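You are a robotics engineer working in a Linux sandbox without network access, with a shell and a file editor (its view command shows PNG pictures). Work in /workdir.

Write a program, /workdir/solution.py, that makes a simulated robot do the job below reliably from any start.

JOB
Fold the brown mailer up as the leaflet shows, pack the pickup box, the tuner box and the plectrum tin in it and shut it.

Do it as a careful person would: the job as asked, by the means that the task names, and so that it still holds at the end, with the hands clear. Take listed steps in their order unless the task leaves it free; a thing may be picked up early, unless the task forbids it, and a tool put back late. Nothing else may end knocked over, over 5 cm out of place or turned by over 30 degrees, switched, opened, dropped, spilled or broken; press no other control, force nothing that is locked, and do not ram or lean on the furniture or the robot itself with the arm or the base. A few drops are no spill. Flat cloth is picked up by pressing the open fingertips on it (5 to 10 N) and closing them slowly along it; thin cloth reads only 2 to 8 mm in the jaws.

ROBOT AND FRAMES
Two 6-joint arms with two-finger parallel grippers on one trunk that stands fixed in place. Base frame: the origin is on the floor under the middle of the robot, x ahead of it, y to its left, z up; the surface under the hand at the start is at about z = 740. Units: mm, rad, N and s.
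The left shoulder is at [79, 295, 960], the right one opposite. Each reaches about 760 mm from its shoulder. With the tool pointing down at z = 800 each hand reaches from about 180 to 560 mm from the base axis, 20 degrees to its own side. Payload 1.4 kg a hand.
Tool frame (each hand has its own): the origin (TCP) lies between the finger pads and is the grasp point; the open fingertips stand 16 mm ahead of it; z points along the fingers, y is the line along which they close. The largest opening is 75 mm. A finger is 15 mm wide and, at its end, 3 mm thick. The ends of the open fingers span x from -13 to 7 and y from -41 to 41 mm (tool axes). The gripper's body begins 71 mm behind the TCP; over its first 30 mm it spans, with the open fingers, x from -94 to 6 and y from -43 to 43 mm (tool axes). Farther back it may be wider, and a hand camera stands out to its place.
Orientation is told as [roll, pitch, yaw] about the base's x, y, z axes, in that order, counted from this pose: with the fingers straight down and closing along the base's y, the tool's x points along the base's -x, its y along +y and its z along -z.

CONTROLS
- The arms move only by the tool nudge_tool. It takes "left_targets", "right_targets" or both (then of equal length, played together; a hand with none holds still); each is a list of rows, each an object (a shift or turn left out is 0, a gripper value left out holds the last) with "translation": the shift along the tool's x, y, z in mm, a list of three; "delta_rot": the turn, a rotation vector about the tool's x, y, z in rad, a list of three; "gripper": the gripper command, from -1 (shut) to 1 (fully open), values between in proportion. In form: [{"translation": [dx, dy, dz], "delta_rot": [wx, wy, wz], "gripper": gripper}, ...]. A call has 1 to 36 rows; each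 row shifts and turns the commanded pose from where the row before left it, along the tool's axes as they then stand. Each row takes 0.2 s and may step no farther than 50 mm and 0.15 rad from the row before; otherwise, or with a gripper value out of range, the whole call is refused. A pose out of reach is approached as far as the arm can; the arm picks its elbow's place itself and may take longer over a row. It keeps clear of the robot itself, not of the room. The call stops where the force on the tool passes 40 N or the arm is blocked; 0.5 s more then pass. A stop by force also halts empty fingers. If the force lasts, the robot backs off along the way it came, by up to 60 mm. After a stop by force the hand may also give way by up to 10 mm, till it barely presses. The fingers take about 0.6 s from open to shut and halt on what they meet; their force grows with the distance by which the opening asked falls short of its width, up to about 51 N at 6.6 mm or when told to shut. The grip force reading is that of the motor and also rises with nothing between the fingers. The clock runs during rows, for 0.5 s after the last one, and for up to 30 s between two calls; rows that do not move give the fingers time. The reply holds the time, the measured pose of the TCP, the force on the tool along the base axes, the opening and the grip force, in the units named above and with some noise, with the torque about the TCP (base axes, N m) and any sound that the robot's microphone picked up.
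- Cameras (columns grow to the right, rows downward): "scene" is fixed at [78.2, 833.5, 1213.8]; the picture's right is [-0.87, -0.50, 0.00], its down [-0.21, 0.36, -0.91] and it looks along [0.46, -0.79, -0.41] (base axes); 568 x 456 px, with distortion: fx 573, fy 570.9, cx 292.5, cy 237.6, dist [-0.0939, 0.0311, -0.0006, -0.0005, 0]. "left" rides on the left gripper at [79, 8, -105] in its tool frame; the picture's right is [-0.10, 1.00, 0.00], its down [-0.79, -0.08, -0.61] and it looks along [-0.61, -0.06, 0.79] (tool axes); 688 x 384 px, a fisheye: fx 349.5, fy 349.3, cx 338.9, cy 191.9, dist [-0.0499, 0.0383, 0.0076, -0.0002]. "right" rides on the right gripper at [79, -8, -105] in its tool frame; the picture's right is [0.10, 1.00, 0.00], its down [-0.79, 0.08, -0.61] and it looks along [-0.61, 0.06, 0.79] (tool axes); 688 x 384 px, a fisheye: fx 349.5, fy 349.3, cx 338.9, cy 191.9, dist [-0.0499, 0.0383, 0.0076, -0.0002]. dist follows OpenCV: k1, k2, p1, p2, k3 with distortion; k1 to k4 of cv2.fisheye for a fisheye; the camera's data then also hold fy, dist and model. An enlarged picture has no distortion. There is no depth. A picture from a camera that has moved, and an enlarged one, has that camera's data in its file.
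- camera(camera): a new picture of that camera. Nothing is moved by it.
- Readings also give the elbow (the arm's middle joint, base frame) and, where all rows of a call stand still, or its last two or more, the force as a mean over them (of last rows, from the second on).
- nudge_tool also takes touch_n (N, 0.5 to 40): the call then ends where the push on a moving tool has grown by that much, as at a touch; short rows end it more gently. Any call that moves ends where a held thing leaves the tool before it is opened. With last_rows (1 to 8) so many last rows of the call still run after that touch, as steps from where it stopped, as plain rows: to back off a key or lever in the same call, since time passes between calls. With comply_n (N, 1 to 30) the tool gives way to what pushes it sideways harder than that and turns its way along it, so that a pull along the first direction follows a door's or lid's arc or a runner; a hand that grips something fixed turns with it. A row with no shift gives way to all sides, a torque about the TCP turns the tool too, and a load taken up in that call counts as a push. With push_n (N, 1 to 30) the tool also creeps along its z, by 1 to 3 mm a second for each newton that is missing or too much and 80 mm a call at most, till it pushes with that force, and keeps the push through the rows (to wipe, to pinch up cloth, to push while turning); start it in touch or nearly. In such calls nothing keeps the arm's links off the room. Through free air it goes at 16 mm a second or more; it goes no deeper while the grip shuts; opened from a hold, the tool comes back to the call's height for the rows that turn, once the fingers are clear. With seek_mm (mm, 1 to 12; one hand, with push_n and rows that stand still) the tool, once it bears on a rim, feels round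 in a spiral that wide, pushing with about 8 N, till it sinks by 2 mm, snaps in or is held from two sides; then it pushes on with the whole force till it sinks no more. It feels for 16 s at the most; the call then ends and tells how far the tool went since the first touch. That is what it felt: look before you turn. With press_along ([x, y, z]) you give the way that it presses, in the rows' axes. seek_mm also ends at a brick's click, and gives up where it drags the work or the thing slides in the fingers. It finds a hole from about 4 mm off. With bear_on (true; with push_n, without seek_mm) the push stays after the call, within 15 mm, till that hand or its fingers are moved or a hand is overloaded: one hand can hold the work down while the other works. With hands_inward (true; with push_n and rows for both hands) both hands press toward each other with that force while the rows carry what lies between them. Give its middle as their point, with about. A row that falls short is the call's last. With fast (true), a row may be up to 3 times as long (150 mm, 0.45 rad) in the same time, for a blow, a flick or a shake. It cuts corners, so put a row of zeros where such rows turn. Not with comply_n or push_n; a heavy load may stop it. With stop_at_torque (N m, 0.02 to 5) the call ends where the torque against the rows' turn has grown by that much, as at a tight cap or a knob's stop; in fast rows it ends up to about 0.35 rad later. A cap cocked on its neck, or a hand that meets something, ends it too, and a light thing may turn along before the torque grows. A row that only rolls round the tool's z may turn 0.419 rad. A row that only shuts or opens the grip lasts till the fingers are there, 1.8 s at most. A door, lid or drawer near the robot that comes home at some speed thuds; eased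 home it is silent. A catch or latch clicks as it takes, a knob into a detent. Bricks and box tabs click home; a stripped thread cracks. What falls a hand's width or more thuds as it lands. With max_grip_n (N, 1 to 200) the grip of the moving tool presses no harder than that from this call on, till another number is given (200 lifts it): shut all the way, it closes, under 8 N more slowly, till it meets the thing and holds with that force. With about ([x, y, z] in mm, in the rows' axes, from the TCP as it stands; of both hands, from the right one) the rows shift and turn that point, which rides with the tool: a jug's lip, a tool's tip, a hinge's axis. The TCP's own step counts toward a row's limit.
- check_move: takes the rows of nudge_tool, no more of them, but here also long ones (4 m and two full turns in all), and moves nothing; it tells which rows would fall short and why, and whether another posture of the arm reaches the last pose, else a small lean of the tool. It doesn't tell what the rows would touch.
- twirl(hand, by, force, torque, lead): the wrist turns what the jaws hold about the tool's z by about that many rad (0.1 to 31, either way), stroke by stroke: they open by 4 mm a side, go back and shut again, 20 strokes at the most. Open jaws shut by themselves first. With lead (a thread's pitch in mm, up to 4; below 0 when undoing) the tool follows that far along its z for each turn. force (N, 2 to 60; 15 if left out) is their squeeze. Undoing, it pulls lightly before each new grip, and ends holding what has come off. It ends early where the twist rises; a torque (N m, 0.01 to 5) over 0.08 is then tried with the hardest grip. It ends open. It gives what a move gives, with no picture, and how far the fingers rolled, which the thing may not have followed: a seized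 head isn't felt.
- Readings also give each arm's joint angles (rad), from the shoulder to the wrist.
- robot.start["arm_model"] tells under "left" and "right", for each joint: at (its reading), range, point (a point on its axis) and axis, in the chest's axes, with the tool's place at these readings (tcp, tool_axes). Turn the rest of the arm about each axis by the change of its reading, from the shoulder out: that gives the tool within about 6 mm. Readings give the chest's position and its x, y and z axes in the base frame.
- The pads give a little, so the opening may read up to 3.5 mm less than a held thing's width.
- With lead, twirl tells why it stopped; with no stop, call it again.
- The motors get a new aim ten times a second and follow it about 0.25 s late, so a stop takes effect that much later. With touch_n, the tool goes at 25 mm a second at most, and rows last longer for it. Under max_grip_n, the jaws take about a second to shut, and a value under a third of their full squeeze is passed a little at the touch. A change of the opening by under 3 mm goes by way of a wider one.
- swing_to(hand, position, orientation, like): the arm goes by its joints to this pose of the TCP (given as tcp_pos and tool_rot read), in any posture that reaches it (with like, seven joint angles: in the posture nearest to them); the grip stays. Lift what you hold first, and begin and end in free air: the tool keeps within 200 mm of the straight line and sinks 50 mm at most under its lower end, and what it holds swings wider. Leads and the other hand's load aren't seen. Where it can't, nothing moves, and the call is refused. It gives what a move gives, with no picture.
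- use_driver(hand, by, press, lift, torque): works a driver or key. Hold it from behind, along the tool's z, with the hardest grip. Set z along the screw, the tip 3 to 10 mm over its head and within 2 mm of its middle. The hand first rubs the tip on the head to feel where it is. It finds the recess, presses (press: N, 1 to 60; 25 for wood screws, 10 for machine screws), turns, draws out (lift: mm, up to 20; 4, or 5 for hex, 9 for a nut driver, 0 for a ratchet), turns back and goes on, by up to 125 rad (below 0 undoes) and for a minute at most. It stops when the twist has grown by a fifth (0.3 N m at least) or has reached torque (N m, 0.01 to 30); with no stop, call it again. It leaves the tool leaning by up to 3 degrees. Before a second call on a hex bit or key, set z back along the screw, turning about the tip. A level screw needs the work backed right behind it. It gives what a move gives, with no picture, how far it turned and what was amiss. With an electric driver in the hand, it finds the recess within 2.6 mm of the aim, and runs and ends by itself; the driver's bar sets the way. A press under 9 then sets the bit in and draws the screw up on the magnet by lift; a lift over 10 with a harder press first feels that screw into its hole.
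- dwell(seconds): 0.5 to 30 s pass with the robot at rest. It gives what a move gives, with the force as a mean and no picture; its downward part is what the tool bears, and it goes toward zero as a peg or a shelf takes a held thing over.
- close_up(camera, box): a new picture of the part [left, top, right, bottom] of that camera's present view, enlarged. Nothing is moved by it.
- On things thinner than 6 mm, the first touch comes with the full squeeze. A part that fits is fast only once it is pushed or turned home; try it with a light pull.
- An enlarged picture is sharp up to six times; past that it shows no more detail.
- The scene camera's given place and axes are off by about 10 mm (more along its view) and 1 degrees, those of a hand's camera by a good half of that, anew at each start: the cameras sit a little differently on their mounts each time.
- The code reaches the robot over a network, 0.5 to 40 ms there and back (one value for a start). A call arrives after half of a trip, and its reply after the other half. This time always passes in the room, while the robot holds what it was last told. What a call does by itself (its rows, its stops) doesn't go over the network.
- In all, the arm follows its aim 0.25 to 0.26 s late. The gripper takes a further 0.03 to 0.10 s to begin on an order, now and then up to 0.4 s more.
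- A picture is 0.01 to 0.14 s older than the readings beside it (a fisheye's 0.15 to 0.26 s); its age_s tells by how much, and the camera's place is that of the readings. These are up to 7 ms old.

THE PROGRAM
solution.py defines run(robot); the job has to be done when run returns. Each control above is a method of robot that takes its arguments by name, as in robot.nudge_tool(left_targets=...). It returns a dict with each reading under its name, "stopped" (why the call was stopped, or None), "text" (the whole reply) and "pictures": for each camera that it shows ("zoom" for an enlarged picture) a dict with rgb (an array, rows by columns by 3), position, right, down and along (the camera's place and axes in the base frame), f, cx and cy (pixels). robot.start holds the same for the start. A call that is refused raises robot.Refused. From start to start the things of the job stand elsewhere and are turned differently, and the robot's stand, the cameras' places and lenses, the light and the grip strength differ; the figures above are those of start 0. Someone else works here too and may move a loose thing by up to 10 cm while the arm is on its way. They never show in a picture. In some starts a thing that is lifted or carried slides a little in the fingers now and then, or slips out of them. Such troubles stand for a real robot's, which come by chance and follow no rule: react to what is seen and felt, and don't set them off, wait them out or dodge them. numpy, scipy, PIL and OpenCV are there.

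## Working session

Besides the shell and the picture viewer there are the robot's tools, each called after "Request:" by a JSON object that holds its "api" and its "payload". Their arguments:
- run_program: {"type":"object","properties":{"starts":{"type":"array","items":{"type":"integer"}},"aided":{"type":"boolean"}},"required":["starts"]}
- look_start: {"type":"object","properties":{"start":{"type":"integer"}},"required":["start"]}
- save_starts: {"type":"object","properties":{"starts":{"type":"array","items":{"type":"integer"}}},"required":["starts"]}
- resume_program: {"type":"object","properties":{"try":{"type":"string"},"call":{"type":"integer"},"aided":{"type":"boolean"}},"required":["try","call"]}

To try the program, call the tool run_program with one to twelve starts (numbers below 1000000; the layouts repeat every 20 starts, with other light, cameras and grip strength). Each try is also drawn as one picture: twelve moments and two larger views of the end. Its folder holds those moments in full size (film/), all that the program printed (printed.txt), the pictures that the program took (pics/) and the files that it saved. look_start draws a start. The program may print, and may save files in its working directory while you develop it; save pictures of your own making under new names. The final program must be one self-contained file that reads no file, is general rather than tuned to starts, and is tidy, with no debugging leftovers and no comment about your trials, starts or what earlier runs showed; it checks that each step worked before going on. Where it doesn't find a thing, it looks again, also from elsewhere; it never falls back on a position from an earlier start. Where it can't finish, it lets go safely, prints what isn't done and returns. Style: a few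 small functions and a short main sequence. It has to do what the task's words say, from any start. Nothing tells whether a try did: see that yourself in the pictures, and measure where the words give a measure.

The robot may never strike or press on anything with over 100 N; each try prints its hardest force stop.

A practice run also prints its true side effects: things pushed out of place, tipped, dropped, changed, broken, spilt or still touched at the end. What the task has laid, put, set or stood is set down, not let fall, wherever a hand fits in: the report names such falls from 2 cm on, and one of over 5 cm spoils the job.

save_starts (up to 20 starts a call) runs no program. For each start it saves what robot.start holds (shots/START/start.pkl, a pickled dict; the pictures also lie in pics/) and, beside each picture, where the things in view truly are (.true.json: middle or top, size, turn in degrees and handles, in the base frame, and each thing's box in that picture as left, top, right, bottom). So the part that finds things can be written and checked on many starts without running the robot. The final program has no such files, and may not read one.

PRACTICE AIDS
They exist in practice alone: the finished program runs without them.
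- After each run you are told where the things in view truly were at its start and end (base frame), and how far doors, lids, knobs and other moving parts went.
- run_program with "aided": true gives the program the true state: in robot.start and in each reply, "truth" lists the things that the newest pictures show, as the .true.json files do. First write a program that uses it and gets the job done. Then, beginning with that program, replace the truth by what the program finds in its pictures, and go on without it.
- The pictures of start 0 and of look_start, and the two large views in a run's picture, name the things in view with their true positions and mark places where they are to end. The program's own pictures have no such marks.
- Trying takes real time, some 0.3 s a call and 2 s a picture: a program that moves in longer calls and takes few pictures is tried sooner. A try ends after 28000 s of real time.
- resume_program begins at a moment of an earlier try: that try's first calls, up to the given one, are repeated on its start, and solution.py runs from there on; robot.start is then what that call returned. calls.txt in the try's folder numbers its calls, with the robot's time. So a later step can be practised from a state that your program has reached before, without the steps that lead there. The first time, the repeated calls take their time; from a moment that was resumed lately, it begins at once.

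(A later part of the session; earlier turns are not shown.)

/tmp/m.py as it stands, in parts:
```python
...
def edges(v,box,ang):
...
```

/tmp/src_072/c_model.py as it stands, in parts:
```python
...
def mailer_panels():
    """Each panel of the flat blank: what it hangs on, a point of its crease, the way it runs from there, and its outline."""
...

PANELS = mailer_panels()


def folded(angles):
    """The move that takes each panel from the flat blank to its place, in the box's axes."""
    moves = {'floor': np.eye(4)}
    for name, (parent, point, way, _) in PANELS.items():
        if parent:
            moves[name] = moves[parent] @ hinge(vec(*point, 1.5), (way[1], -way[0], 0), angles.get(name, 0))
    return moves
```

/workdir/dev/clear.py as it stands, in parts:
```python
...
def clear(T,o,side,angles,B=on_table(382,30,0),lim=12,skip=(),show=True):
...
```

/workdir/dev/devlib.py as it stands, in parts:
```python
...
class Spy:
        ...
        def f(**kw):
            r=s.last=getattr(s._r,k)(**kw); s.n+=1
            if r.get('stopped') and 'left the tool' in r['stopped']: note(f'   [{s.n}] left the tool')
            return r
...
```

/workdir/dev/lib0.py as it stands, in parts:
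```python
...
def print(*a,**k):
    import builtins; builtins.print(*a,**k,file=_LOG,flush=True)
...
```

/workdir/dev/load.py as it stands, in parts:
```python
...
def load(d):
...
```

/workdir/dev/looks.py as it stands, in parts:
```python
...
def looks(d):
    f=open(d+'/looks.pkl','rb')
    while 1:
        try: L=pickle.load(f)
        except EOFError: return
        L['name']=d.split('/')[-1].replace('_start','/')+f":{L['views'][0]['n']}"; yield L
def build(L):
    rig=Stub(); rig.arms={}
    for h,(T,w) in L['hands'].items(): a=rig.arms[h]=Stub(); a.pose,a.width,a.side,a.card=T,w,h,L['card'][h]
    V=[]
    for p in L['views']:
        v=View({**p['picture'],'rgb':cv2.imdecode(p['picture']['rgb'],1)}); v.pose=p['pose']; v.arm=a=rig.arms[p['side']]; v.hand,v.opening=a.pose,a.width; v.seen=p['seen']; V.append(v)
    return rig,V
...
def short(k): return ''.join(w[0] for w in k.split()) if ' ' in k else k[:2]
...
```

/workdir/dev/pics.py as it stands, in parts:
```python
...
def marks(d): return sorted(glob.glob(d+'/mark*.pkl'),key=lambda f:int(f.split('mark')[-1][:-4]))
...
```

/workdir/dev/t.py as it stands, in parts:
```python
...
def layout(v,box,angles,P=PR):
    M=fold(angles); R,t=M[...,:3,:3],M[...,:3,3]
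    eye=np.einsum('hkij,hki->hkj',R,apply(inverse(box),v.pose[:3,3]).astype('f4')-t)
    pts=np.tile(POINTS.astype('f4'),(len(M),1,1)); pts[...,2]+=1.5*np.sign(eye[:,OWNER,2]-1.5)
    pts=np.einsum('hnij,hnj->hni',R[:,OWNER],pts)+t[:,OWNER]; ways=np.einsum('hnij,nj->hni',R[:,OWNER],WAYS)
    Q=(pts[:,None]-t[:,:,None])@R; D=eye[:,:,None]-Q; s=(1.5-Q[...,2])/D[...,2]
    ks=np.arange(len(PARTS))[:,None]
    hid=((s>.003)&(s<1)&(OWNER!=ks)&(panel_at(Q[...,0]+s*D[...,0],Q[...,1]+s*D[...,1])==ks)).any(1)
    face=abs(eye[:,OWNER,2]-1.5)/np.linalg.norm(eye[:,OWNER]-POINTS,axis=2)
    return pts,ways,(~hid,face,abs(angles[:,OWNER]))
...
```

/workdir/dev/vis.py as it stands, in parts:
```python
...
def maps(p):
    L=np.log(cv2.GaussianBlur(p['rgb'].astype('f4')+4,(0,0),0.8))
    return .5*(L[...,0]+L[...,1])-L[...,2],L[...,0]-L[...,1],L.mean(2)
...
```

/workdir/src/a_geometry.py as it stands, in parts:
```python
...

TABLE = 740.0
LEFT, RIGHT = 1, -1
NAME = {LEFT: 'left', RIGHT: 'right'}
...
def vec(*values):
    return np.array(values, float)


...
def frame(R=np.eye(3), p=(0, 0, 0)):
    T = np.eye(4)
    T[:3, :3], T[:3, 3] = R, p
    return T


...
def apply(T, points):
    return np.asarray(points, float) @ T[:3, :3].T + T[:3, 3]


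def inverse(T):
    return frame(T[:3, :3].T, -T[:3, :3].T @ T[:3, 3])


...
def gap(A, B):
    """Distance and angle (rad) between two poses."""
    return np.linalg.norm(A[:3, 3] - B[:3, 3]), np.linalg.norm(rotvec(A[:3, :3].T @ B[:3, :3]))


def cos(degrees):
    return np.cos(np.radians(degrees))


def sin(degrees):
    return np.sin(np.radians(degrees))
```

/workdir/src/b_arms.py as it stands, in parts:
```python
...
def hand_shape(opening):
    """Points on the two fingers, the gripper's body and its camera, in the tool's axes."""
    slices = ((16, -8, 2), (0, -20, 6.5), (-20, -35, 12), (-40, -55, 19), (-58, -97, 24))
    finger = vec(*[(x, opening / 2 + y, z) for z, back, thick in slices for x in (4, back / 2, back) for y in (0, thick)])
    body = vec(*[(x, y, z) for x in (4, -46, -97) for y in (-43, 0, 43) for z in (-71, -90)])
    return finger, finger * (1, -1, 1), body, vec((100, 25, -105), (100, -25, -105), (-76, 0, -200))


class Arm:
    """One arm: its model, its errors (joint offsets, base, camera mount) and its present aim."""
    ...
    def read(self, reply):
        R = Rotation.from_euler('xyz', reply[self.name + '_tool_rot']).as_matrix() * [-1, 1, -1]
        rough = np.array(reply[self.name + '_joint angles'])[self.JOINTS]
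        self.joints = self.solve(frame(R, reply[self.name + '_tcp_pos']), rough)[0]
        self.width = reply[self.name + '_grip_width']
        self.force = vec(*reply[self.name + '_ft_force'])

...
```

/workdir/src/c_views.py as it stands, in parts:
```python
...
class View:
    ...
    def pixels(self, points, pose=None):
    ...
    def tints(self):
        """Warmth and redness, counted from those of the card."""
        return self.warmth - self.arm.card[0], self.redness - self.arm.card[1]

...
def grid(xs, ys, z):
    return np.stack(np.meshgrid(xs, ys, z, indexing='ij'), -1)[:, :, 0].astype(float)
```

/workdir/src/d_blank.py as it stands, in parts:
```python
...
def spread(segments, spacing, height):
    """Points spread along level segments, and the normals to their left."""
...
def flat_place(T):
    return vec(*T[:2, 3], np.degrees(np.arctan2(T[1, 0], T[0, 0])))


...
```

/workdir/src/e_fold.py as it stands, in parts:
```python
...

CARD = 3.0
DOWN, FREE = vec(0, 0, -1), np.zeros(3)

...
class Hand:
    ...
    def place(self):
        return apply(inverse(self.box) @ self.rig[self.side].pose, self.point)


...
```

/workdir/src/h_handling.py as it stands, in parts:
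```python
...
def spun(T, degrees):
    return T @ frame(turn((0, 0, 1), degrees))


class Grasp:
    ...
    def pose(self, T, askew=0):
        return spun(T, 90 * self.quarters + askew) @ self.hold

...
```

```bash
cd /workdir; grep -n "folded(" src/*.py dev/*.py | cut -c1-120; cat src/f_things.py
```

```text
src/c_model.py:31:def folded(angles):
dev/clear.py:34:    P,miss,q=parts(T,o,side,B); M=folded(angles); out={}
dev/looks.py:19:    for n,M in folded(ang).items():
dev/m.py:21:    M=np.array(list(folded(ang).values())); eye=apply(inverse(box),v.pose[:3,3])


# ---------------------------------------------------------------- the things

THINGS = {'pickup box': (90, 44, 18), 'tuner box': (64, 46, 17), 'plectrum tin': (59, 39, 16)}


def coloured(view, name):
    """Where a picture surely shows a thing's colour (blue, yellow, red), and how far each pixel leans toward it."""
    w, r = view.tints()
    sure, like = {'pickup box': ((w < -.75) & (r < -.34), -w / .6),
                  'tuner box': ((w - 2 * r > .35) & (w > .3), (w - 2 * r - .02) / .6),
                  'plectrum tin': ((r > .3) & (r > 1.2 * w + .1), (r - .5 * w - .02) / .28)}[name]
    return cv2.morphologyEx(sure.astype('u1'), cv2.MORPH_CLOSE, np.ones((9, 9))), np.clip(like, 0, 1).astype('f4')


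def corners(size):
    return vec(*[(a / 2, b / 2, c) for a in (-1, 1) for b in (-1, 1) for c in (0, 1)]) * size


def sight_thing(view, name, level=0):
    """Fit a thing's outline to each patch of its colour; gives the best as (the share of the outline seen, frame)."""
    size, eye, top, best = THINGS[name], view.pose[:3, 3], TABLE + level + THINGS[name][2], (0, None)
    sure, like = coloured(view, name)

    def on_top(points):
        return eye + (points - eye) * ((top - eye[2]) / (points[:, 2:] - eye[2]))

    def outline(x):
        shape = on_top(apply(on_table(*x), corners(size)) + (0, 0, level))
        ring = cv2.convexHull(shape[:, :2].astype('f4'), clockwise=True)[:, 0]
        return spread(zip(ring, np.roll(ring, -1, 0)), 4, top)

    def search(middle):
        cells, found = np.arange(-120, 121, 2), []
        plan = cv2.GaussianBlur(np.nan_to_num(view.sample(like, grid(cells + middle[0], cells + middle[1], top))).clip(0, .6), (0, 0), .8)
        for yaw in range(0, 180, 6):
            points, normals = outline((*middle, yaw))
            inner, outer = (np.clip(np.round((points[:, :2] - middle + normals[:, :2] * d) / 2).astype(int) + 42, 0, 84) for d in (-3, 3))
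            score = sum(plan[i:i + 37, j:j + 37] - plan[k:k + 37, l:l + 37] for (i, j), (k, l) in zip(inner, outer)) / len(points)
            found.append((score.max(), *middle + 2 * vec(*np.unravel_index(score.argmax(), score.shape)) - 36, yaw))
        return max(found)[1:]

    for contour in cv2.findContours(sure, cv2.RETR_EXTERNAL, cv2.CHAIN_APPROX_SIMPLE)[0]:
        rays = view.rays(contour[:, 0])
        if cv2.contourArea(contour) < 150 or rays[:, 2].max() > -.15:
            continue
        middle, extent, _ = cv2.minAreaRect(on_top(eye + rays)[:, :2].astype('f4'))
        if not .5 < max(extent) / size[0] < 2.5:
            continue
        x = search(vec(*middle))
        for reach in (5, 4, 3):
            points, normals = outline(x)
            strips = points[:, None] + normals[:, None] * np.arange(-reach - 3, reach + 3.1, .5)[:, None]
            shifts, good = peaks(-np.lib.stride_tricks.sliding_window_view(view.sample(like, strips), 13, 1) @ STEP_FILTER, .13)
            if good.sum() < 12:
                break
            moves = np.c_[normals[:, :2], np.radians(np.cross(points - (*x[:2], 0), normals)[:, 2])][good]
            fit = least_squares(lambda step: moves @ step - (shifts / 2 - reach)[good], np.zeros(3), loss='cauchy', ftol=1e-3)
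            x = x + fit.x
        else:
            best = max(best, ((abs(fit.fun) < 2).sum() / len(points), on_table(*x) @ frame(p=(0, 0, level))), key=lambda b: b[0])
    return best


def outside(T, size, points):
    """How far points are from a thing, seen from above."""
    return np.linalg.norm(np.maximum(abs(apply(inverse(T), points)[..., :2]) - vec(*size[:2]) / 2, 0), axis=-1)


class Room:
    """The table: how much room each cell has before something that is neither wood nor card nor one of the things."""
    CELLS = grid(np.arange(100, 900, 5), np.arange(-700, 700, 5), TABLE)

    def __init__(self, views, box, things):
        votes = np.zeros(self.CELLS.shape[:2])
        for view in views:
            w, r = view.tints()
            brown = np.where((abs(w - .15) < .25) & (abs(r - .45 * w) < .1), 1, -1.5).astype('f4') * view.clear()
            for name, T in things.items():
                cv2.fillConvexPoly(brown, cv2.convexHull(view.pixels(apply(T, corners(THINGS[name]) * 1.15)).astype('i4')), .1)
            steep = (view.pose[2, 3] - TABLE) / np.linalg.norm(self.CELLS - view.pose[:3, 3], axis=2)
            votes += np.nan_to_num(view.sample(brown, self.CELLS)) * steep ** 3
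        for name, T in things.items():
            votes[outside(T, THINGS[name], self.CELLS) < 13] = 1
        labels = cv2.connectedComponents(cv2.morphologyEx((votes > 0).astype('u1'), cv2.MORPH_OPEN, np.ones((13, 13))))[1]
        free = labels == self.at(box[:3, 3], labels)
        self.room = 5 * (distance_transform_edt(free) - distance_transform_edt(~free))

    def at(self, points, values=None):
        index = np.clip(np.round((points - self.CELLS[0, 0])[..., :2] / 5).astype(int), 0, np.subtract(self.CELLS.shape[:2], 1))
        return (self.room if values is None else values)[index[..., 0], index[..., 1]]

    def lane(self):
        """The y at which to fold: near the robot's middle, with room for a hand at either end of the blank."""
        ys = np.arange(-90, 91, 5)
        ends = grid(np.arange(310, 430, 10), np.r_[-345:-239:15, 240:291:25], TABLE)
        return max(ys, key=lambda y: np.minimum([self.at(ends + (0, y - more, 0)).min() for more in (0, 30)], 5) @ (1, .4) - .2 * abs(y - 20))
```

```bash
cd /workdir; dev/py - <<'E'
s=open('src/c_model.py').read()
i=s.index('PANELS = mailer_panels()')
old=s[s.index('def folded(angles)'):]
open('dev/clear.py','a').write('\n'+old.replace('def folded','def folded1'))
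s=s[:i]+'''PANELS = mailer_panels()
PARENTS = [list(PANELS).index(parent or 'floor') for parent, *_ in PANELS.values()]


def folded(angles):
    """For each row of the panels' angles, the moves that take the panels from the flat blank to their places."""
    moves = np.tile(np.eye(4, dtype='f4'), (*angles.shape, 1, 1))
    for k, (parent, point, way, _) in enumerate(PANELS.values()):
        if parent:
            R = Rotation.from_rotvec(np.outer(angles[:, k], (way[1], -way[0], 0)), degrees=True).as_matrix()
            moves[:, k, :3, :3], moves[:, k, :3, 3] = R, (np.eye(3) - R) @ (*point, CARD / 2)
            moves[:, k] = moves[:, PARENTS[k]] @ moves[:, k]
    return moves


'''
open('src/c_model.py','w').write(s)
s=open('src/e_fold.py').read().replace("CARD = 3.0\n",""); open('src/e_fold.py','w').write(s)
s=open('src/a_geometry.py').read().replace("TABLE = 740.0\n","TABLE, CARD = 740.0, 3.0\n"); open('src/a_geometry.py','w').write(s)
for f in('dev/clear.py','dev/looks.py'):
    s=open(f).read().replace('folded(ang','folded1(ang'); open(f,'w').write(s)
E
cat > src/d_mailer.py <<'E'
# ---------------------------------------------------------------- the mailer while it is folded

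def blank_map():
    """The flat blank in cells of 1 mm, each with its panel's number, or -1."""
    cells = np.full((420, 480), -1, 'i1')
    for k, (*_, outline) in enumerate(PANELS.values()):
        cv2.fillPoly(cells, [np.int32(vec(*outline) + (125, 240))[:, ::-1]], k)
    return cells


def panel_at(u, v, cells=blank_map()):
    return cells[np.clip(u + 125.5, 0, 419).astype(int), np.clip(v + 240.5, 0, 479).astype(int)]


def card_edges():
    """Points along all cut edges and creases: their panels, places and directions, and whether they lie on a crease."""
    rows = []
    for k, (*_, outline) in enumerate(PANELS.values()):
        for point, normal in zip(*spread(zip(outline, np.roll(outline, -1, 0)), 7, CARD / 2)):
            beyond = panel_at(*point[:2] + 2 * normal[:2] * np.sign(normal[:2] @ (point[:2] - np.mean(outline, 0))))
            if beyond < 0 or PARENTS[beyond] != k:
                rows.append((k, point.astype('f4'), np.cross(normal, (0, 0, 1)).astype('f4'), beyond == PARENTS[k]))
    return map(np.array, zip(*rows))


OWNERS, POINTS, WAYS, ON_CREASE = card_edges()
LIMITS = {'floor': (0, 0), 'front': (-4, 120), 'back': (-4, 120), 'lid': (-20, 100), 'flap': (-4, 120), 'ear': (-24, 128),
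          'outer': (0, 96), 'top': (0, 92), 'inner': (0, 92), 'wing': (-4, 176)}


class Edges:
    """How much each pixel of a view looks like an edge of card, for each of twelve directions."""

    def __init__(self, rig, view):
        self.view, other = view, rig.arms[-view.arm.side]
        clear, (*fingers, body, wrist) = view.clear(), hand_shape(other.width)
        for part in (*fingers, np.vstack([body, wrist, (-44, 45, -260), (-44, -45, -260)])):
            cv2.fillConvexPoly(clear, cv2.convexHull(view.pixels(apply(other.pose, part)).astype('i4')), 0)
        clear[[0, -1]] = clear[:, [0, -1]] = 0
        w, r = view.tints()
        brown = cv2.erode(((abs(w - .1) < .3) & (abs(r - .03) < .14)).astype('f4'), np.ones((3, 3)))
        brown = cv2.dilate(brown, np.ones((9, 9)))
        (light_y, light_x), (warmth_y, warmth_x) = np.gradient(view.light / .06), np.gradient(view.warmth / .04)
        xx, yy, xy = (cv2.Sobel(view.light / .08, -1, *order) for order in ((2, 0), (0, 2), (1, 1)))
        y, x = np.mgrid[-4:5, -4:5]
        self.maps = np.zeros((12, *clear.shape), 'f4')
        for k in range(12):
            c, s = float(cos(15 * k)), float(sin(15 * k))
            line = np.exp(-(x * c + y * s) ** 2 / 12.5) * np.maximum(1 - abs(y * c - x * s), 0)
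            across = c * light_y - s * light_x, c * warmth_y - s * warmth_x, s * s * xx + c * c * yy - 2 * s * c * xy
            energy = sum(cv2.filter2D(image, -1, line / line.sum()) ** 2 for image in across)
            energy = cv2.GaussianBlur(energy / (1 + energy), (0, 0), .8)
            self.maps[k] = ((energy - .8 * cv2.blur(energy, (15, 15))) * brown - .1) * clear

    def shown(self, box, angles):
        """For each row of angles: the places and directions of the edge points, and how well the camera sees each."""
        moves, panels = folded(angles), np.arange(len(PANELS))[:, None]
        R, t = moves[..., :3, :3], moves[..., :3, 3]
        eyes = np.einsum('hkij,hki->hkj', R, apply(inverse(box), self.view.pose[:3, 3]).astype('f4') - t)
        sight = eyes[:, OWNERS] - POINTS
        on_face = POINTS + np.sign(sight) * np.float32([0, 0, CARD / 2])
        points = np.einsum('hnij,hnj->hni', R[:, OWNERS], on_face) + t[:, OWNERS]
        u, v, w = np.moveaxis((points[:, None] - t[:, :, None]) @ R, -1, 0)
        share = (CARD / 2 - w) / (eyes[..., 2:] - w)
        met = panel_at(u + share * (eyes[..., :1] - u), v + share * (eyes[..., 1:2] - v))
        hidden = ((met == panels) & (OWNERS != panels) & (share > .003) & (share < 1)).any(1)
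        facing = np.clip(8 * abs(sight[..., 2]) / np.linalg.norm(sight, axis=2), .3, 1)
        return points, np.einsum('hnij,nj->hni', R[:, OWNERS], WAYS), ~hidden * np.where(ON_CREASE, 1, facing)

    def match(self, points, ways, weights):
        """How well each row of edge points, given in the room, lies on the picture's edges."""
        px = self.view.pixels(points)
        dx, dy = np.moveaxis(self.view.pixels(points + ways) - px, -1, 0)
        x, y = np.moveaxis(np.clip(px + .5, 0, np.subtract(self.maps.shape[:0:-1], 1)).astype(int), -1, 0)
        direction = np.round(np.arctan2(dy, dx) * 12 / np.pi).astype(int) % 12
        return (self.maps[direction, y, x] * weights * np.minimum(np.hypot(dx, dy), 1.2)).sum(-1)


def best_place(pictures, box, angles, reach, step, spin):
    """The place near the given one at which a mailer with these angles fits the pictures best."""
    shifts = grid(*[np.arange(-reach, reach + .1, step)] * 2, 0).reshape(-1, 1, 3)
    shown, found = [picture.shown(box, angles[None]) for picture in pictures], []
    for yaw in np.arange(-spin, spin + .01, step / 2):
        T = spun(box, yaw)
        scores = sum(picture.match(apply(T, points[weights > 0]) + shifts, ways[weights > 0] @ T[:3, :3].T, weights[weights > 0])
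                     for picture, (points, ways, weights) in zip(pictures, shown))
        found.append((scores.max(), frame(p=shifts[scores.argmax(), 0]) @ T))
    return max(found, key=lambda place: place[0])[1]


def fit_mailer(pictures, box, angles, likely):
    """Turn each crease, and shift the whole, till the model fits the pictures; gives merit, place and angles."""
    def merits(rows):
        shown = (picture.shown(box, rows) for picture in pictures)
        return likely(rows) + sum(picture.match(apply(box, points), ways @ box[:3, :3].T, weights)
                                  for picture, (points, ways, weights) in zip(pictures, shown))

    kinds = np.array([name.split()[-1] for name in PANELS])
    limits, turns = vec(*[LIMITS[kind] for kind in kinds]).T, np.eye(len(PANELS))
    turns[kinds == 'top'] += turns[kinds == 'inner']
    turns = [*turns[~np.isin(kinds, ('floor', 'inner'))], turns[kinds == 'back'][0] - turns[kinds == 'lid'][0]]
    for steps, search in ((np.arange(-176, 177, 4), (8, 2, 3)), (np.arange(-12, 13, 2), (2, 1, 1)), (np.arange(-2, 3), (1, .5, .5))):
        for way in turns:
            rows = angles + np.outer(steps, way)
            rows = rows[((rows >= limits[0]) & (rows <= limits[1])).all(1)]
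            angles = rows[merits(rows).argmax()]
        box = best_place(pictures, box, angles, *search)
    return merits(angles[None])[0], box, angles
E
cat > dev/t2.py <<'E'
from looks import *
import time
from multiprocessing import Pool
cv2.setNumThreads(1)
PARTS=list(PANELS)
def avec(a): return np.nan_to_num(vec(*[a.get(n,0) for n in PARTS]))
LIM=vec(*[LIMITS[n.split()[-1]] for n in PARTS]).T
def expected(L,nxt):
    j,two=L['job'],len(L['views'])==2; n='left' if 'left' in j else 'right'
    if not two: return {'flap':45} if j=='shutting the lid' and L['true'][1]['flap']>25 else {}
    if j=='the back wall': return {'back':84} if nxt!=j else {'back':36,'front':14}
    if j=='the front wall': return {'front':82}
    if 'ears' in j: return {n+' front ear':94,n+' back ear':86}
    if 'side' in j: return {n+' outer':90,n+' top':90,n+' inner':90}
    if 'wings' in j: return {'left wing':104,'right wing':104}
    if 'shut' in j: return {'lid':90,'flap':88}
    return {}
C=[3,12,.7]
def sight(rig,V,box,before,exp,wide=0):
    P=[Edges(rig,v) for v in V]; st=[np.clip(avec(a),*LIM) for a in({**before,**exp},before)]
    likely=lambda rows:C[0]*np.maximum(np.exp(-((rows-st[0])/C[1])**2),C[2]*np.exp(-((rows-st[1])/C[1])**2)).sum(1)
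    m,b,a=max((fit_mailer(P,best_place(P,box,a,18,3,6),a,likely) for a in st[:1+bool(exp)]),key=lambda f:f[0])
    m-=likely(a[None])[0]; tot=0
    for p in P:
        pts,ways,w=p.shown(b,a[None]); p.maps=(p.maps!=0).astype('f4'); tot+=p.match(apply(b,pts),ways@b[:3,:3].T,w)[0]
    return m/tot,b,dict(zip(PARTS,a))
def chain(d):
    Ls=list(looks(d)); out=[]; box,ang=Ls[0]['prior']; last=box
    for i,L in enumerate(Ls):
        rig,V=build(L); t=time.time()
        if gap(L['prior'][0],last)[0]>.01: box=L['prior'][0]
        q,box,ang=sight(rig,V,box,ang,expected(L,Ls[i+1]['job'] if i+1<len(Ls) else '')); last=L['true'][0]
        out.append(dict(name=L['name'],job=L['job'],sides=[v.arm.side for v in V],q=q,box=box,ang=ang,true=L['true'],t=time.time()-t,seen=set(sum([v.seen for v in V],[]))))
    return out
if __name__=='__main__':
    ds=sorted(sum([glob.glob('/workdir/runs/'+a) for a in sys.argv[1:]],[]))
    R=sum(Pool(2).map(chain,ds,1),[]); pickle.dump(R,open('/tmp/R2.pkl','wb'))
E
cat > dev/t3.py <<'E'
from looks import *
R=pickle.load(open(sys.argv[1] if len(sys.argv)>1 else '/tmp/R2.pkl','rb'))
E=np.array([flat_place(inverse(r['true'][0])@r['box']) for r in R]); print(len(R),'time %.1f'%np.mean([r['t'] for r in R]),'pose mean',E.mean(0),'sd',E.std(0),'q pct',np.percentile([r['q']*100 for r in R],(0,2,10,50,90)))
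for k in R[0]['true'][1]:
    e=np.array([r['ang'][k]-r['true'][1][k] for r in R]); e=e[np.isfinite(e)]; print(f'{short(k)} {np.median(e):.1f}/{np.percentile(abs(e),90):.0f}',end='  ')
print()
for r,e in zip(R,E):
    bad={k:v for k,v in r['true'][1].items() if abs(r['ang'][k]-v)>(9 if k in('front','back') else 15)}
    if bad or abs(e[:2]).max()>4 or abs(e[2])>2: print(r['name'],r['job'][-10:],r['sides'],'q%.0f'%(r['q']*100),e,*[f"{short(k)} {v:.0f}>{r['ang'][k]:.0f}" for k,v in bad.items()])
E
export OMP_NUM_THREADS=1 OPENBLAS_NUM_THREADS=1; time dev/py dev/t2.py 085_start44 085_start48; dev/py dev/t3.py
```

```text
54 time 1.8 pose mean [-0.6 -0.1  0.2] sd [0.7 1.1 0.4] q pct [20.  20.6 22.7 25.4 27.9]
fr 0.0/2  ba -0.1/2  li 0.1/5  fl 0.7/6  lfe 1.0/54  lbe 0.4/5  lo 0.0/3  lt 0.0/6  li 0.0/2  lw -1.4/4  rfe -1.8/84  rbe 0.0/5  ro 0.0/3  rt -0.2/3  ri 0.1/3  rw -1.9/30  
085/44:110  back wall [-1] q25 [-0.  -1.   0.5] lw 45>0
085/44:114  back wall [-1] q24 [-0.7 -0.4  0.1] lw 44>0
085/44:132  back wall [-1] q25 [ 0.3 -0.9 -0.1] lw 44>0
085/44:136  back wall [-1] q26 [ 0.4 -0.9  0.1] lw 43>0
085/44:259 right side [1, -1] q26 [-1.1  1.2  0.1] rfe 89>7
085/44:267  left side [1] q27 [0.4 0.6 0.1] rfe 90>7
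085/44:274  left side [1] q27 [ 0.4 -1.4  1.1] rfe 90>6
085/44:301  left side [1, -1] q26 [ 0.4 -1.9  0.4] rfe 90>6
085/44:326 pickup box [1, -1] q24 [-0.7 -1.8  0.4] rfe 89>7
085/44:352  tuner box [1, -1] q23 [-0.6  0.7  0.4] rfe 89>7
085/44:377 ectrum tin [1, -1] q23 [-0.1  0.6  0.4] rfe 89>7
085/44:384 id's wings [-1] q23 [-0.1  0.6 -0.1] lfe 89>14 rfe 89>6
085/44:395 id's wings [1] q20 [-0.6 -0.9  0.1] lfe 89>11 rfe 89>9 rw 172>0
085/44:407 id's wings [1, -1] q22 [-0.6 -0.9  0.1] lfe 89>13 rfe 89>11 rbe 89>54
085/44:415 ng the lid [-1] q23 [-1.2  0.1 -0.1] lfe 90>13 rfe 89>11 rbe 89>54
085/44:429 ng the lid [-1] q22 [ 0.9 -1.8 -0.1] lfe 91>13 rfe 89>10 rbe 89>52 rt 92>55 ri 88>55
085/44:449 ng the lid [1, -1] q25 [-1.1 -0.9  0.6] lfe 90>15 lt 94>72 rfe 89>14 rbe 90>52 rt 91>63 ri 88>63
085/48:116  back wall [1] q27 [-0.5  2.   0.8] rw 44>1
085/48:120  back wall [1] q26 [-1.3  0.7  0.1] rw 44>2
085/48:138  back wall [1] q28 [-0.8  1.6  0.9] rw 44>2
085/48:142  back wall [1] q28 [0.2 1.1 0.6] rw 43>2
085/48:260 right side [1, -1] q26 [-0.8  1.1  0.1] rfe 90>9
085/48:268  left side [1] q28 [0.7 1.6 0.6] rfe 90>6
085/48:275  left side [1] q28 [-0.3  0.1  0.6] rfe 90>7
085/48:304  left side [1, -1] q24 [ 0.2  0.1 -0.4] rfe 90>3
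085/48:329 pickup box [1, -1] q23 [-0.8  0.1 -0.4] rfe 90>5
085/48:354  tuner box [1, -1] q23 [ 0.2  1.1 -0.4] rfe 90>7
085/48:380 ectrum tin [1, -1] q23 [ 0.2  1.1 -0.4] rfe 90>6
085/48:387 id's wings [-1] q23 [ 0.1 -1.4 -0.6] rfe 90>2
085/48:398 id's wings [1] q24 [ 0.2 -1.9 -0.4] rfe 90>5 rw 172>5
085/48:410 id's wings [1, -1] q25 [-1.3 -0.9  0.1] rfe 90>7
085/48:418 ng the lid [-1] q23 [ 0.6 -1.9  0.1] rfe 90>8
085/48:432 ng the lid [-1] q21 [-1.9 -2.9  0.4] rfe 90>8
085/48:453 ng the lid [1, -1] q26 [-1.4 -1.9  0.4] rfe 90>12
real	0m49.676s
user	1m29.816s
sys	0m1.932s
```

```bash
cd /workdir; dev/py - <<'E'
s=open('src/d_mailer.py').read()
s=s[:s.index("def best_place(")]
s=s.replace("""LIMITS = {'floor': (0, 0), 'front': (-4, 120), 'back': (-4, 120), 'lid': (-20, 100), 'flap': (-4, 120), 'ear': (-24, 128),
          'outer': (0, 96), 'top': (0, 92), 'inner': (0, 92), 'wing': (-4, 176)}
""","""BENDS = {'floor': (0, 0), 'front': (-4, 120), 'back': (-4, 120), 'lid': (-20, 100), 'flap': (-4, 120), 'ear': (-24, 128),
         'outer': (0, 96), 'top': (0, 92), 'inner': (0, 92), 'wing': (-4, 176)}
LEAST, MOST = vec(*[BENDS[name.split()[-1]] for name in PANELS]).T
""")
s=s.replace("self.view, other = view, rig.arms[-view.arm.side]\n        clear, (*fingers, body, wrist) = view.clear(), hand_shape(other.width)","self.view, self.clear, other = view, view.clear(), rig.arms[-view.arm.side]\n        *fingers, body, wrist = hand_shape(other.width)")
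s=s.replace("fillConvexPoly(clear,","fillConvexPoly(self.clear,").replace("clear[[0, -1]] = clear[:, [0, -1]] = 0","self.clear[[0, -1]] = self.clear[:, [0, -1]] = 0").replace("(12, *clear.shape)","(12, *w.shape)")
s=s.replace("((energy - .8 * cv2.blur(energy, (15, 15))) * brown - .1) * clear","(energy - .8 * cv2.blur(energy, (15, 15))) * brown")
s=s.replace('''def match(self, points, ways, weights):
        """How well each row of edge points, given in the room, lies on the picture's edges."""''','''def match(self, points, ways, weights, bar=.1):
        """How far each row of edge points, given in the room, does better on the picture's edges than the bar."""''')
s=s.replace("np.subtract(self.maps.shape[:0:-1], 1)","np.subtract(self.clear.shape[::-1], 1)")
s=s.replace("(self.maps[direction, y, x] * weights","((self.maps[direction, y, x] - bar) * self.clear[y, x] * weights")
s+='''def merits(pictures, box, rows, bar=.1):
    shown = (picture.shown(box, rows) for picture in pictures)
    return sum(picture.match(apply(box, points), ways @ box[:3, :3].T, weights, bar)
               for picture, (points, ways, weights) in zip(pictures, shown))


def best_place(pictures, box, angles, reach, step, spin):
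    """The place near the given one at which a mailer with these angles fits the pictures best."""
    shifts = grid(*[np.arange(-reach, reach + .1, step)] * 2, 0).reshape(-1, 1, 3)
    shown, found = [picture.shown(box, angles[None]) for picture in pictures], []
    for yaw in np.arange(-spin, spin + .01, step * 2 / 3):
        T = spun(box, yaw)
        scores = sum(picture.match(apply(T, points[weights > 0]) + shifts, ways[weights > 0] @ T[:3, :3].T, weights[weights > 0])
                     for picture, (points, ways, weights) in zip(pictures, shown))
        found.append((scores.max(), frame(p=shifts[scores.argmax(), 0]) @ T))
    return max(found, key=lambda place: place[0])[1]


def fit_mailer(pictures, box, angles, turns, likely):
    """Make the given turns of creases, and shift the whole, till the model fits the pictures; gives merit, place and angles."""
    for steps, search in ((range(-176, 177, 4), (9, 1.5, 3)), (range(-12, 13, 2), (3, 1, 4 / 3)), (range(-2, 3), (1, .5, 2 / 3))):
        for way in turns:
            rows = angles + np.outer(steps, way)
            rows = rows[((rows >= LEAST) & (rows <= MOST)).all(1)]
            scores = merits(pictures, box, rows) + likely(rows)
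            angles = rows[scores.argmax()]
        box = best_place(pictures, box, angles, *search)
    return scores.max(), box, angles


def sight_mailer(rig, views, box, angles, aims):
    """The mailer's place and angles, or None if it is not made out. The aims are angles that may have come about since."""
    def likely(rows):
        return 2 * np.maximum(*(weight * np.exp(-((rows - start) / 12) ** 2) for weight, start in zip((1, .7), starts))).sum(1)

    def turning(*names):
        return np.isin(list(PANELS), names) * 1.0

    pictures = [Edges(rig, view) for view in views]
    starts = [vec(*{**angles, **changes}.values()) for changes in (aims, {})]
    loose = [name for name in PANELS if name in ('front', 'back', 'lid', 'left wing', 'right wing', *aims) and 'inner' not in name]
    turns = [turning(name, name.replace('top', 'inner')) for name in loose] + [turning('back') - turning('lid')]
    for search in ((18, 3, 6), (124, 4, 32)):
        _, place, fitted = max((fit_mailer(pictures, best_place(pictures, box, start, *search), start, turns, likely)
                                for start in starts[:1 + bool(aims)]), key=lambda fit: fit[0])
        S['q'] = .1 + .1 * merits(pictures, place, fitted[None])[0] / (merits(pictures, place, fitted[None])[0] - merits(pictures, place, fitted[None], .2)[0]); S.setdefault('qs', []).append(S['q'])
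        if merits(pictures, place, fitted[None], S.get('bar', .27))[0] > 0:
            return place, dict(zip(PANELS, fitted))
    return None
'''
open('src/d_mailer.py','w').write(s)
s=open('dev/t2.py').read()
s=s.replace("LIM=vec(*[LIMITS[n.split()[-1]] for n in PARTS]).T\n","")
s=s[:s.index("C=[3")]+'''def sight(rig,V,box,ang,exp):
    S['qs']=[]; o=sight_mailer(rig,V,box,ang,exp); return (S['qs'][0],*(o or (box,ang)))
'''+s[s.index("def chain"):]
open('dev/t2.py','w').write(s)
E
export OMP_NUM_THREADS=1 OPENBLAS_NUM_THREADS=1; time dev/py dev/t2.py '085_start*'; dev/py dev/t3.py | grep -v "back wall \[-\?1\] .*w 4.>[-0-9]*$"
```

```text
312 time 1.4 pose mean [-0.5 -0.2  0.1] sd [0.9 1.1 0.5] q pct [26.4 27.9 30.  33.7 37.4]
fr 0.0/3  ba -0.2/3  li 0.2/4  fl -0.1/1  lfe 1.2/8  lbe -0.7/5  lo -0.2/2  lt -0.1/5  li 0.0/2  lw -0.8/4  rfe 1.0/6  rbe -1.3/7  ro -0.5/3  rt 0.0/3  ri 0.0/3  rw -1.4/4  
085/41:168  back wall [1] q29 [2.2 1.1 0.8] fr 15>78
085/41:429 id's wings [1] q30 [ 0.1 -0.2 -0.2] rw 172>8
085/44:155  back wall [1, -1] q34 [-0.6  0.1  0.8] lbe -15>0 rbe -15>0
085/44:170 front wall [1, -1] q34 [-0.7 -0.9  0.1] lbe -15>0 rbe -15>0
085/44:177  left ears [1] q34 [-1.1 -0.3  0.1] lbe -15>0 rbe -15>0
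085/44:395 id's wings [1] q31 [-0.5 -2.4  0.1] rw 172>-1
085/44:429 ng the lid [-1] q28 [-0.5 -2.9  0.1] li 8>-9
085/46:154  back wall [1, -1] q32 [-1.1  0.1 -0.4] lbe -15>0 rbe -15>0
085/46:169 front wall [1, -1] q33 [-0.6 -0.5  0.3] lbe -15>0 rbe -15>0
085/46:176  left ears [1] q35 [-0.6  0.5  0.3] lbe -15>0 rbe -15>0
085/46:393 id's wings [1] q28 [-1.6 -1.   0.3] rw 172>-2
085/47:408 id's wings [1] q29 [-0.1 -2.8  0.1] rw 172>2
085/48:398 id's wings [1] q29 [ 0.2 -0.9 -0.4] rw 172>7
085/49:140  back wall [1] q29 [-0.9 -0.4  0.1] fr 0>79
085/49:158  back wall [1] q33 [-0.4  1.1 -0.6] fr 14>53
085/50:387 id's wings [1] q28 [-0.3 -1.3  0. ] rw 172>9
085/52:388 id's wings [1] q28 [-1.5 -0.2 -0. ] rw 172>7
085/53:411 id's wings [1] q33 [-1.5 -2.2 -0.1] rw 172>9
085/53:445 ng the lid [-1] q26 [-0.  -3.2  1.2] li 10>-8 fl 43>0
085/54:142  back wall [1, -1] q35 [-1.6 -0.3  0.3] lbe -16>0
085/54:157 front wall [1, -1] q34 [-1.1 -1.3 -0.1] lbe -16>0 rbe -16>0
085/54:164  left ears [1] q35 [-1.   1.2 -0.1] lbe -16>0 rbe -16>0
085/54:382 id's wings [1] q31 [-2.4 -2.1 -0.4] rw 172>-2
085/57:410 id's wings [1] q30 [-0.4 -1.3 -0.7] rw 172>10
085/58:411 id's wings [1] q31 [-0.9 -1.4 -0.3] rw 172>11
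real	3m49.935s
user	6m47.343s
sys	0m18.609s
```

```bash
cd /workdir; cat > dev/t4.py <<'E'
from t2 import *
def chain(d):
    Ls=list(looks(d)); out=[]; n=int(d.split('start')[1]); rng=np.random.default_rng(n); S['bar']=.9
    for i,L in enumerate(Ls):
        if (i+n)%4 or i==0: continue
        rig,V=build(L); t=time.time(); r=rng.uniform(20,100); a=rng.uniform(0,360); yaw=rng.uniform(-20,20)*(rng.random()<.5)
        box=spun(frame(p=(r*cos(a),r*sin(a),0))@L['true'][0],yaw); ang=dict(zip(PARTS,np.clip(avec(Ls[i-1]['true'][1]),LEAST,MOST)))
        S['qs']=[]; S['bs']=[]; sight_mailer(rig,V,box,ang,expected(L,Ls[i+1]['job'] if i+1<len(Ls) else ''))
        print(L['name'],L['job'][-9:],len(V),'%.0f %.0f'%(r,yaw),*['q%.0f %s'%(q*100,flat_place(inverse(L['true'][0])@b).round()) for q,b in zip(S['qs'],S['bs'])],'%.0fs'%(time.time()-t),flush=True)
if __name__=='__main__':
    Pool(2).map(chain,sorted(sum([glob.glob('/workdir/runs/'+a) for a in sys.argv[1:]],[])),1)
E
sed -i "s/S.setdefault('qs', \[\]).append(S\['q'\])/&; S.setdefault('bs', []).append(place)/" src/d_mailer.py
export OMP_NUM_THREADS=1 OPENBLAS_NUM_THREADS=1; time dev/py dev/t4.py '085_start4*' '085_start5[02]'
```

```text
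085/41:168 back wall 1 96 -0 q17 [  2. -71.   2.] q29 [1. 2. 1.] 19s
085/44:136 back wall 1 30 -0 q35 [-0. -0. -0.] q35 [-0. -1.  0.] 19s
085/44:177 left ears 1 33 -13 q7 [ 28. -30. -17.] q36 [-1. -1.  0.] 18s
085/44:222 ight side 1 74 18 q7 [-48. -42.  24.] q38 [-2. -0.  1.] 16s
085/44:274 left side 1 95 9 q12 [102. -39.   2.] q38 [-0. -1.  1.] 17s
085/41:205 ront wall 2 88 0 q8 [-74.  59.  -4.] q32 [0. 2. 0.] 70s
085/44:377 ctrum tin 2 84 1 q9 [ 48. -68.   5.] q34 [0. 0. 0.] 26s
085/44:415 g the lid 1 34 -0 q32 [-0.  0. -0.] q33 [-2. -0.  0.] 13s
085/46:114 back wall 1 92 -0 q14 [101.  49.  -0.] q30 [-1.  1.  0.] 17s
085/41:249 ight ears 2 47 0 q13 [ -6. -12.   2.] q32 [-0.  1.  0.] 65s
085/41:301 left side 1 47 0 q11 [-26.   1.   3.] q34 [1. 2. 0.] 16s
085/41:386 tuner box 2 94 11 q11 [85. 13. 14.] q33 [-0.  0.  0.] 23s
085/46:154 back wall 2 95 0 q16 [102.  55.  -1.] q32 [-1.  0. -0.] 66s
085/46:198 ight ears 1 61 15 q17 [ -9. -72.   6.] q31 [ 2. -1. -0.] 19s
085/41:441 d's wings 2 42 11 q16 [-12.  -7.   9.] q33 [-0. -0. -0.] 50s
085/47:107 back wall 1 79 -1 q20 [  2. -76.   1.] q36 [-1. -1.  1.] 15s
085/46:255 ight side 2 84 0 q14 [99. 11.  3.] q35 [-1.  0. -0.] 57s
085/46:324 ickup box 2 25 -4 q34 [-1. -0.  0.] q34 [-1. -0.  0.] 24s
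085/46:393 d's wings 1 40 -20 q11 [ 37. -12. -15.] q29 [-2. -1. -0.] 14s
085/47:137 back wall 2 97 -0 q12 [-24.  73.   2.] q37 [-0. -0.  1.] 72s
085/46:449 g the lid 2 71 0 q11 [-45.  -1.   1.] q35 [-1. -1.  0.] 38s
085/48:142 back wall 1 51 0 q8 [-55. -21.  -5.] q38 [0. 1. 0.] 19s
085/48:182 left ears 1 72 0 q15 [ 28. -72.   1.] q38 [-0.  1.  0.] 16s
085/48:227 ight side 1 82 -16 q10 [ 28. 101. -12.] q40 [-2. -0. -0.] 17s
085/47:189 left ears 2 61 0 q14 [10. 74. -4.] q36 [0. 0. 0.] 68s
085/48:275 left side 1 58 -13 q9 [-40.  28. -19.] q38 [ 0. -0.  1.] 16s
085/47:226 ight side 1 64 4 q17 [  2. -73.   2.] q40 [-0.  1.  1.] 18s
085/48:380 ctrum tin 2 74 10 q10 [ -3. -87.  13.] q34 [ 0.  1. -0.] 24s
085/48:418 g the lid 1 22 6 q33 [-1. -1.  0.] q33 [-1. -2. -0.] 13s
085/49:158 back wall 1 49 -0 q9 [-50.  -1.   5.] q34 [-0.  1. -0.] 25s
085/47:296 left side 2 45 16 q14 [  4. -27.   6.] q37 [ 1. -2.  1.] 69s
085/47:397 d's wings 1 69 2 q10 [54. 45.  4.] q33 [ 1. -0.  1.] 22s
085/47:442 g the lid 1 80 0 q14 [96. -8.  1.] q32 [ 1. -1.  0.] 30s
085/50:105 back wall 1 83 0 q10 [ 60. -71.  -2.] q30 [-1.  0. -1.] 17s
085/49:196 ront wall 2 72 0 q10 [54.  0. -1.] q32 [-1. -0.  1.] 87s
Still running in the background as job /tmp/bash_jobs.1000/fa1fa4da29da (pid 14183)./workdir/src/d_mailer.py:65: RuntimeWarning: divide by zero encountered in divide
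  share = (CARD / 2 - w) / (eyes[..., 2:] - w)
/workdir/src/d_mailer.py:65: RuntimeWarning: divide by zero encountered in divide
  share = (CARD / 2 - w) / (eyes[..., 2:] - w)
```

```bash
cd /workdir; kill -- -$(cat /tmp/bash_jobs.1000/fa1fa4da29da/pid) 2>/dev/null; grep -h "^cal" runs/085_start*/log.txt | awk 'NR%2==0' | cut -c1-220; grep -h "^sight" runs/08[25]_start*/log.txt | awk '{print $2}' | sort -n | awk '{a[NR]=$1} END{print NR,a[1],a[3],a[10],a[30],a[int(NR/2)]}'; cat > /tmp/c.py <<'E'
from looks import *
for d in sorted(glob.glob('/workdir/runs/08[25]_start*')):
    M=pickle.load(open(marks(d)[0],'rb')); print('%.1f'%max(abs(M['arms'][s][0]/Arm.SPREAD).max() for s in NAME),end=' ')
E
dev/py /tmp/c.py; cat dev/dry.py
```

```text
cal [300.5 -11.1  -4.8] [1.3 0.7 1.3 0.5 0.7 0.6 0.7 0.8 1.8 1.1 1.8 1.  0.8 0.9 1.2 0.9] [-0.5 -0.1  0.7  1.   0.7 -7.6] [ 8.8  2.9 -0.6] [-7.3  1.9  7.8]
cal [348.6  25.9   1.9] [0.8 1.2 1.5 0.7 0.8 0.8 0.5 0.8 1.  1.4 1.4 1.1 0.4 0.9 0.7 1. ] [-0.6 -0.3  0.8  1.7 -2.1  2.1] [ 9.9 -1.1 -0.2] [-2.   8.5  5.4]
cal [371.7  -4.    6.1] [0.8 0.7 1.4 0.6 0.6 1.2 0.7 0.6 1.5 1.6 1.3 1.1 0.6 0.8 1. ] [ 0.   0.1  0.6 -0.7  1.1 -0.5] [-1.9  1.5  1.2] [-0.1  7.2 -3.8]
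cal [358.2 -58.6   5.6] [1.2 0.8 0.5 0.6 1.  0.7 0.7 0.6 0.5 0.4] [-0.2 -0.2 -0.1  5.3 -0.9 -0.6] [ 7.6 -1.2 -8.3] [-3.6 10.8 -1.1]
cal [379.2 100.9   1.1] [0.8 0.4 1.4 0.8 0.6 1.  0.4 1.  1.  0.7 0.4 1. ] [-0.2  0.3  0.5  0.5 -0.2 -0.2] [10.3  1.1  1.9] [-0.4  0.1  5.6]
cal [265.2   0.7 -16.8] [1.  1.  0.8 0.7 0.8 1.1 0.8 0.9 1.7 0.8 1.6 0.9 1.  0.7 1.  0.6] [-0.4  0.2  0.2 -0.6 -0.9  0.6] [-4.7 -0.8  0.4] [ 4.1 -6.3  0.1]
cal [387.8  85.7 -13. ] [1.1 1.1 1.4 1.2 0.9 0.9 0.8 0.9 0.9 0.7 0.9 0.7 0.5] [-0.1 -0.   0.8 -0.7 -2.4 -0.1] [-2.6 -1.9  2.9] [0.1 1.9 0.9]
cal [311.3 -39.2  -3. ] [1.3 0.8 1.2 0.8 0.6 0.4 0.6 0.7 0.8 0.9 1.7 0.7 0.7 0.8 0.9 0.5] [-0.4 -0.3  1.   1.8  1.5 -0.5] [ 3.4 -1.3 -0.5] [ 2.2  5.8 -2.2]
cal [338.  -13.  -30.2] [1.2 0.9 1.1 0.7 0.6 1.2 0.8 0.8 0.7 1.  1.4 0.5 0.6 0.8 0.7] [-0.1 -0.1  0.5  2.6 -2.5 -1.4] [ 4.8 -2.6 -1.4] [-5.7  1.8  8.3]
cal [401.2 -83.2  15.1] [1.5 0.6 0.9 0.7 0.8 1.1 0.8 1.1 0.6 0.9 1.1 0.5] [ 0.   0.2  0.4  1.1 -3.  -0.8] [ 4.5 -0.  -0.5] [ 6.4 -5.4 -0.4]
cal [274.5  30.8  -7.6] [0.9 0.8 1.3 1.  0.7 0.8 0.6 0.6 1.4 0.9 1.5 0.8 0.5 1.3 1.3 0.7] [-0.2 -0.   0.7  0.7  0.8  0. ] [-2.4  0.  -1.8] [-6.3 -0.1 10.7]
cal [317.3 -43.9 -10.4] [1.1 0.4 1.2 0.4 0.7 0.8 0.6 0.7 0.9 0.6 2.6 2.  0.4 0.5 0.8 0.8] [-0.6  0.3  0.4 -2.6 -4.9  2.2] [ 5.2 -3.9 -1.5] [3.2 7.6 4.4]
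332 36 52 170 189 232
2.3 2.2 2.5 3.4 2.4 1.9 1.5 2.7 2.0 2.9 3.3 2.0 1.6 2.3 2.4 2.6 2.1 2.4 1.7 2.7 2.1 3.9 """dry.py [starts]: whole job with perfect arms and scripted outcomes; prints reach misses"""
import sys,pickle,os,numpy as np,glob
d='/tmp/fk'+''.join(sys.argv[1:2]); os.makedirs(d,exist_ok=True); os.chdir(d)
def one(n):
    G={}; exec(compile(open('/workdir/solution.py').read(),'solution.py','exec'),G); S=G['S']; S['fake']=1
    st=pickle.load(open(f"/workdir/shots/{n}/start.pkl",'rb')); D=pickle.load(open('/workdir/dev/benches.pkl','rb'))[n]
    class Fake:
        Refused=ValueError
        def __init__(s): s.arms={sd:G['Arm'](sd,st) for sd in(1,-1)}; s.t=0; s.start={**st,**s.reply()}
        def reply(s):
            r={'stopped':None,'text':'','time_s':float(s.t)}
            for a in s.arms.values():
                T=a.chain(a.joints)[0]; n=a.name; q=np.zeros(7); q[a.JOINTS]=a.joints
                r.update({n+'_tcp_pos':T[:3,3],n+'_tool_rot':G['Rotation'].from_matrix(T[:3,:3]*[-1,1,-1]).as_euler('xyz'),n+'_joint angles':q,n+'_grip_width':a.width,n+'_ft_force':[0,0,0],n+'_grasp_force':0})
            return r
        def dwell(s,seconds): s.t+=seconds; return s.reply()
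        def nudge_tool(s,**k):
            for a in s.arms.values():
                for row in k.get(a.name+'_targets',[]):
                    t,w=np.array(row['translation']),np.array(row.get('delta_rot',[0,0,0]))
                    assert np.linalg.norm(t)<=50 and np.linalg.norm(w)<=.15,row
                    a.joints=a.solve(a.chain(a.joints)[0]@G['offset'](np.r_[t,w]),a.joints)[0]
                    if "gripper" in row: a.width=max(2,(row["gripper"]+1)*37.5)
            s.t+=.5+.2*max(len(v) for q,v in k.items() if 'targets' in q); return s.reply()
    rig=S['rig']=G['Rig'](G['Spy'](Fake()))
    for h in(1,-1): rig[h].errors=D['errors'][h]; rig[h].card=(0,0)
    C=pickle.load(open('/workdir/dev/benches.pkl','rb'))[n]; B=G['Bench']; b=B.__new__(B); b.things=C['things']; b.box=S['box']=D['box']; b.angles=dict.fromkeys(G['PANELS'],0)
    b.room=G['Room'].__new__(G['Room']); b.room.room=C['room']; b.lane=b.room.lane(); b.station=G['on_table'](G['WORK_X'],b.lane,0)
    A=dict(b.angles); N=G['NAME']; LV={}
    def wrap(f,g):
        o=G[f]
        def w(*a,**k): r=o(*a,**k); A.update(g(*a)); return r
        G[f]=w
    wrap('start_walls',lambda *a:{'back':38,'front':13,'left wing':24,'right wing':24}); wrap('fold_back',lambda *a:{'back':83}); wrap('fold_front',lambda *a:{'front':83})
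    wrap('fold_ear',lambda r,s,bx,w,*a:{f"{N[s]} {'front' if w is G['FRONT'] else 'back'} ear":82,'front':66,'back':66}); wrap('flatten_wing',lambda r,s,*a:{N[s]+' wing':9,'back':85})
    wrap('fold_side',lambda r,s,*a:setattr(r,'clicks',r.clicks+1) or {N[s]+' outer':90,N[s]+' inner':90,N[s]+' top':88}); wrap('fold_wing',lambda r,s,*a:{N[s]+' wing':100}); wrap('crease_flap',lambda *a:{'flap':42,'lid':20}); wrap('shut_lid',lambda *a:{'lid':93,'flap':88})
    G['sight_mailer']=lambda rig,v,box,ang:(S.__setitem__('box',box),(box,dict(A)))[1]; G['Rig'].look=lambda s,side:None; G['truthing']=lambda n:''; G['mark']=lambda *a:0
    G['sight_thing']=lambda v,name,level=0:(1.,b.box if level else b.things[name]); G['Grasp'].is_kept=lambda *a:True
    try:
        for s in G['steps'](rig,b): G['attempt'](rig,b,*s)
    finally:
        L=open('log.txt').read().split('\n'); out=[]; job=''
        for i,l in enumerate(L):
            if l.startswith('=='): job=l[3:20]
            if l.startswith('['): tag=l.split()[0].split(']')[1]
            if 'FAR' in l:
                import re; m=float(re.search(r'\] ([\d.]+) \[',l)[1])
                if m>4: out.append(f"{job.rsplit(' ',2)[0]}/{tag if L[i-1][0]=='[' else '?'}:{l.split()[2][0]}{m:.0f}")
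            if 'TROUBLE' in l: out.append(l[:50])
        print(n,'lane',b.lane,'t',round(rig.reply['time_s']),'calls',rig.robot.n,'; '.join(out),flush=True)
for n in map(int,sys.argv[1:] or '0 1 2 3 5 7 9 11 12 13 14 17'.split()): one(n)
```

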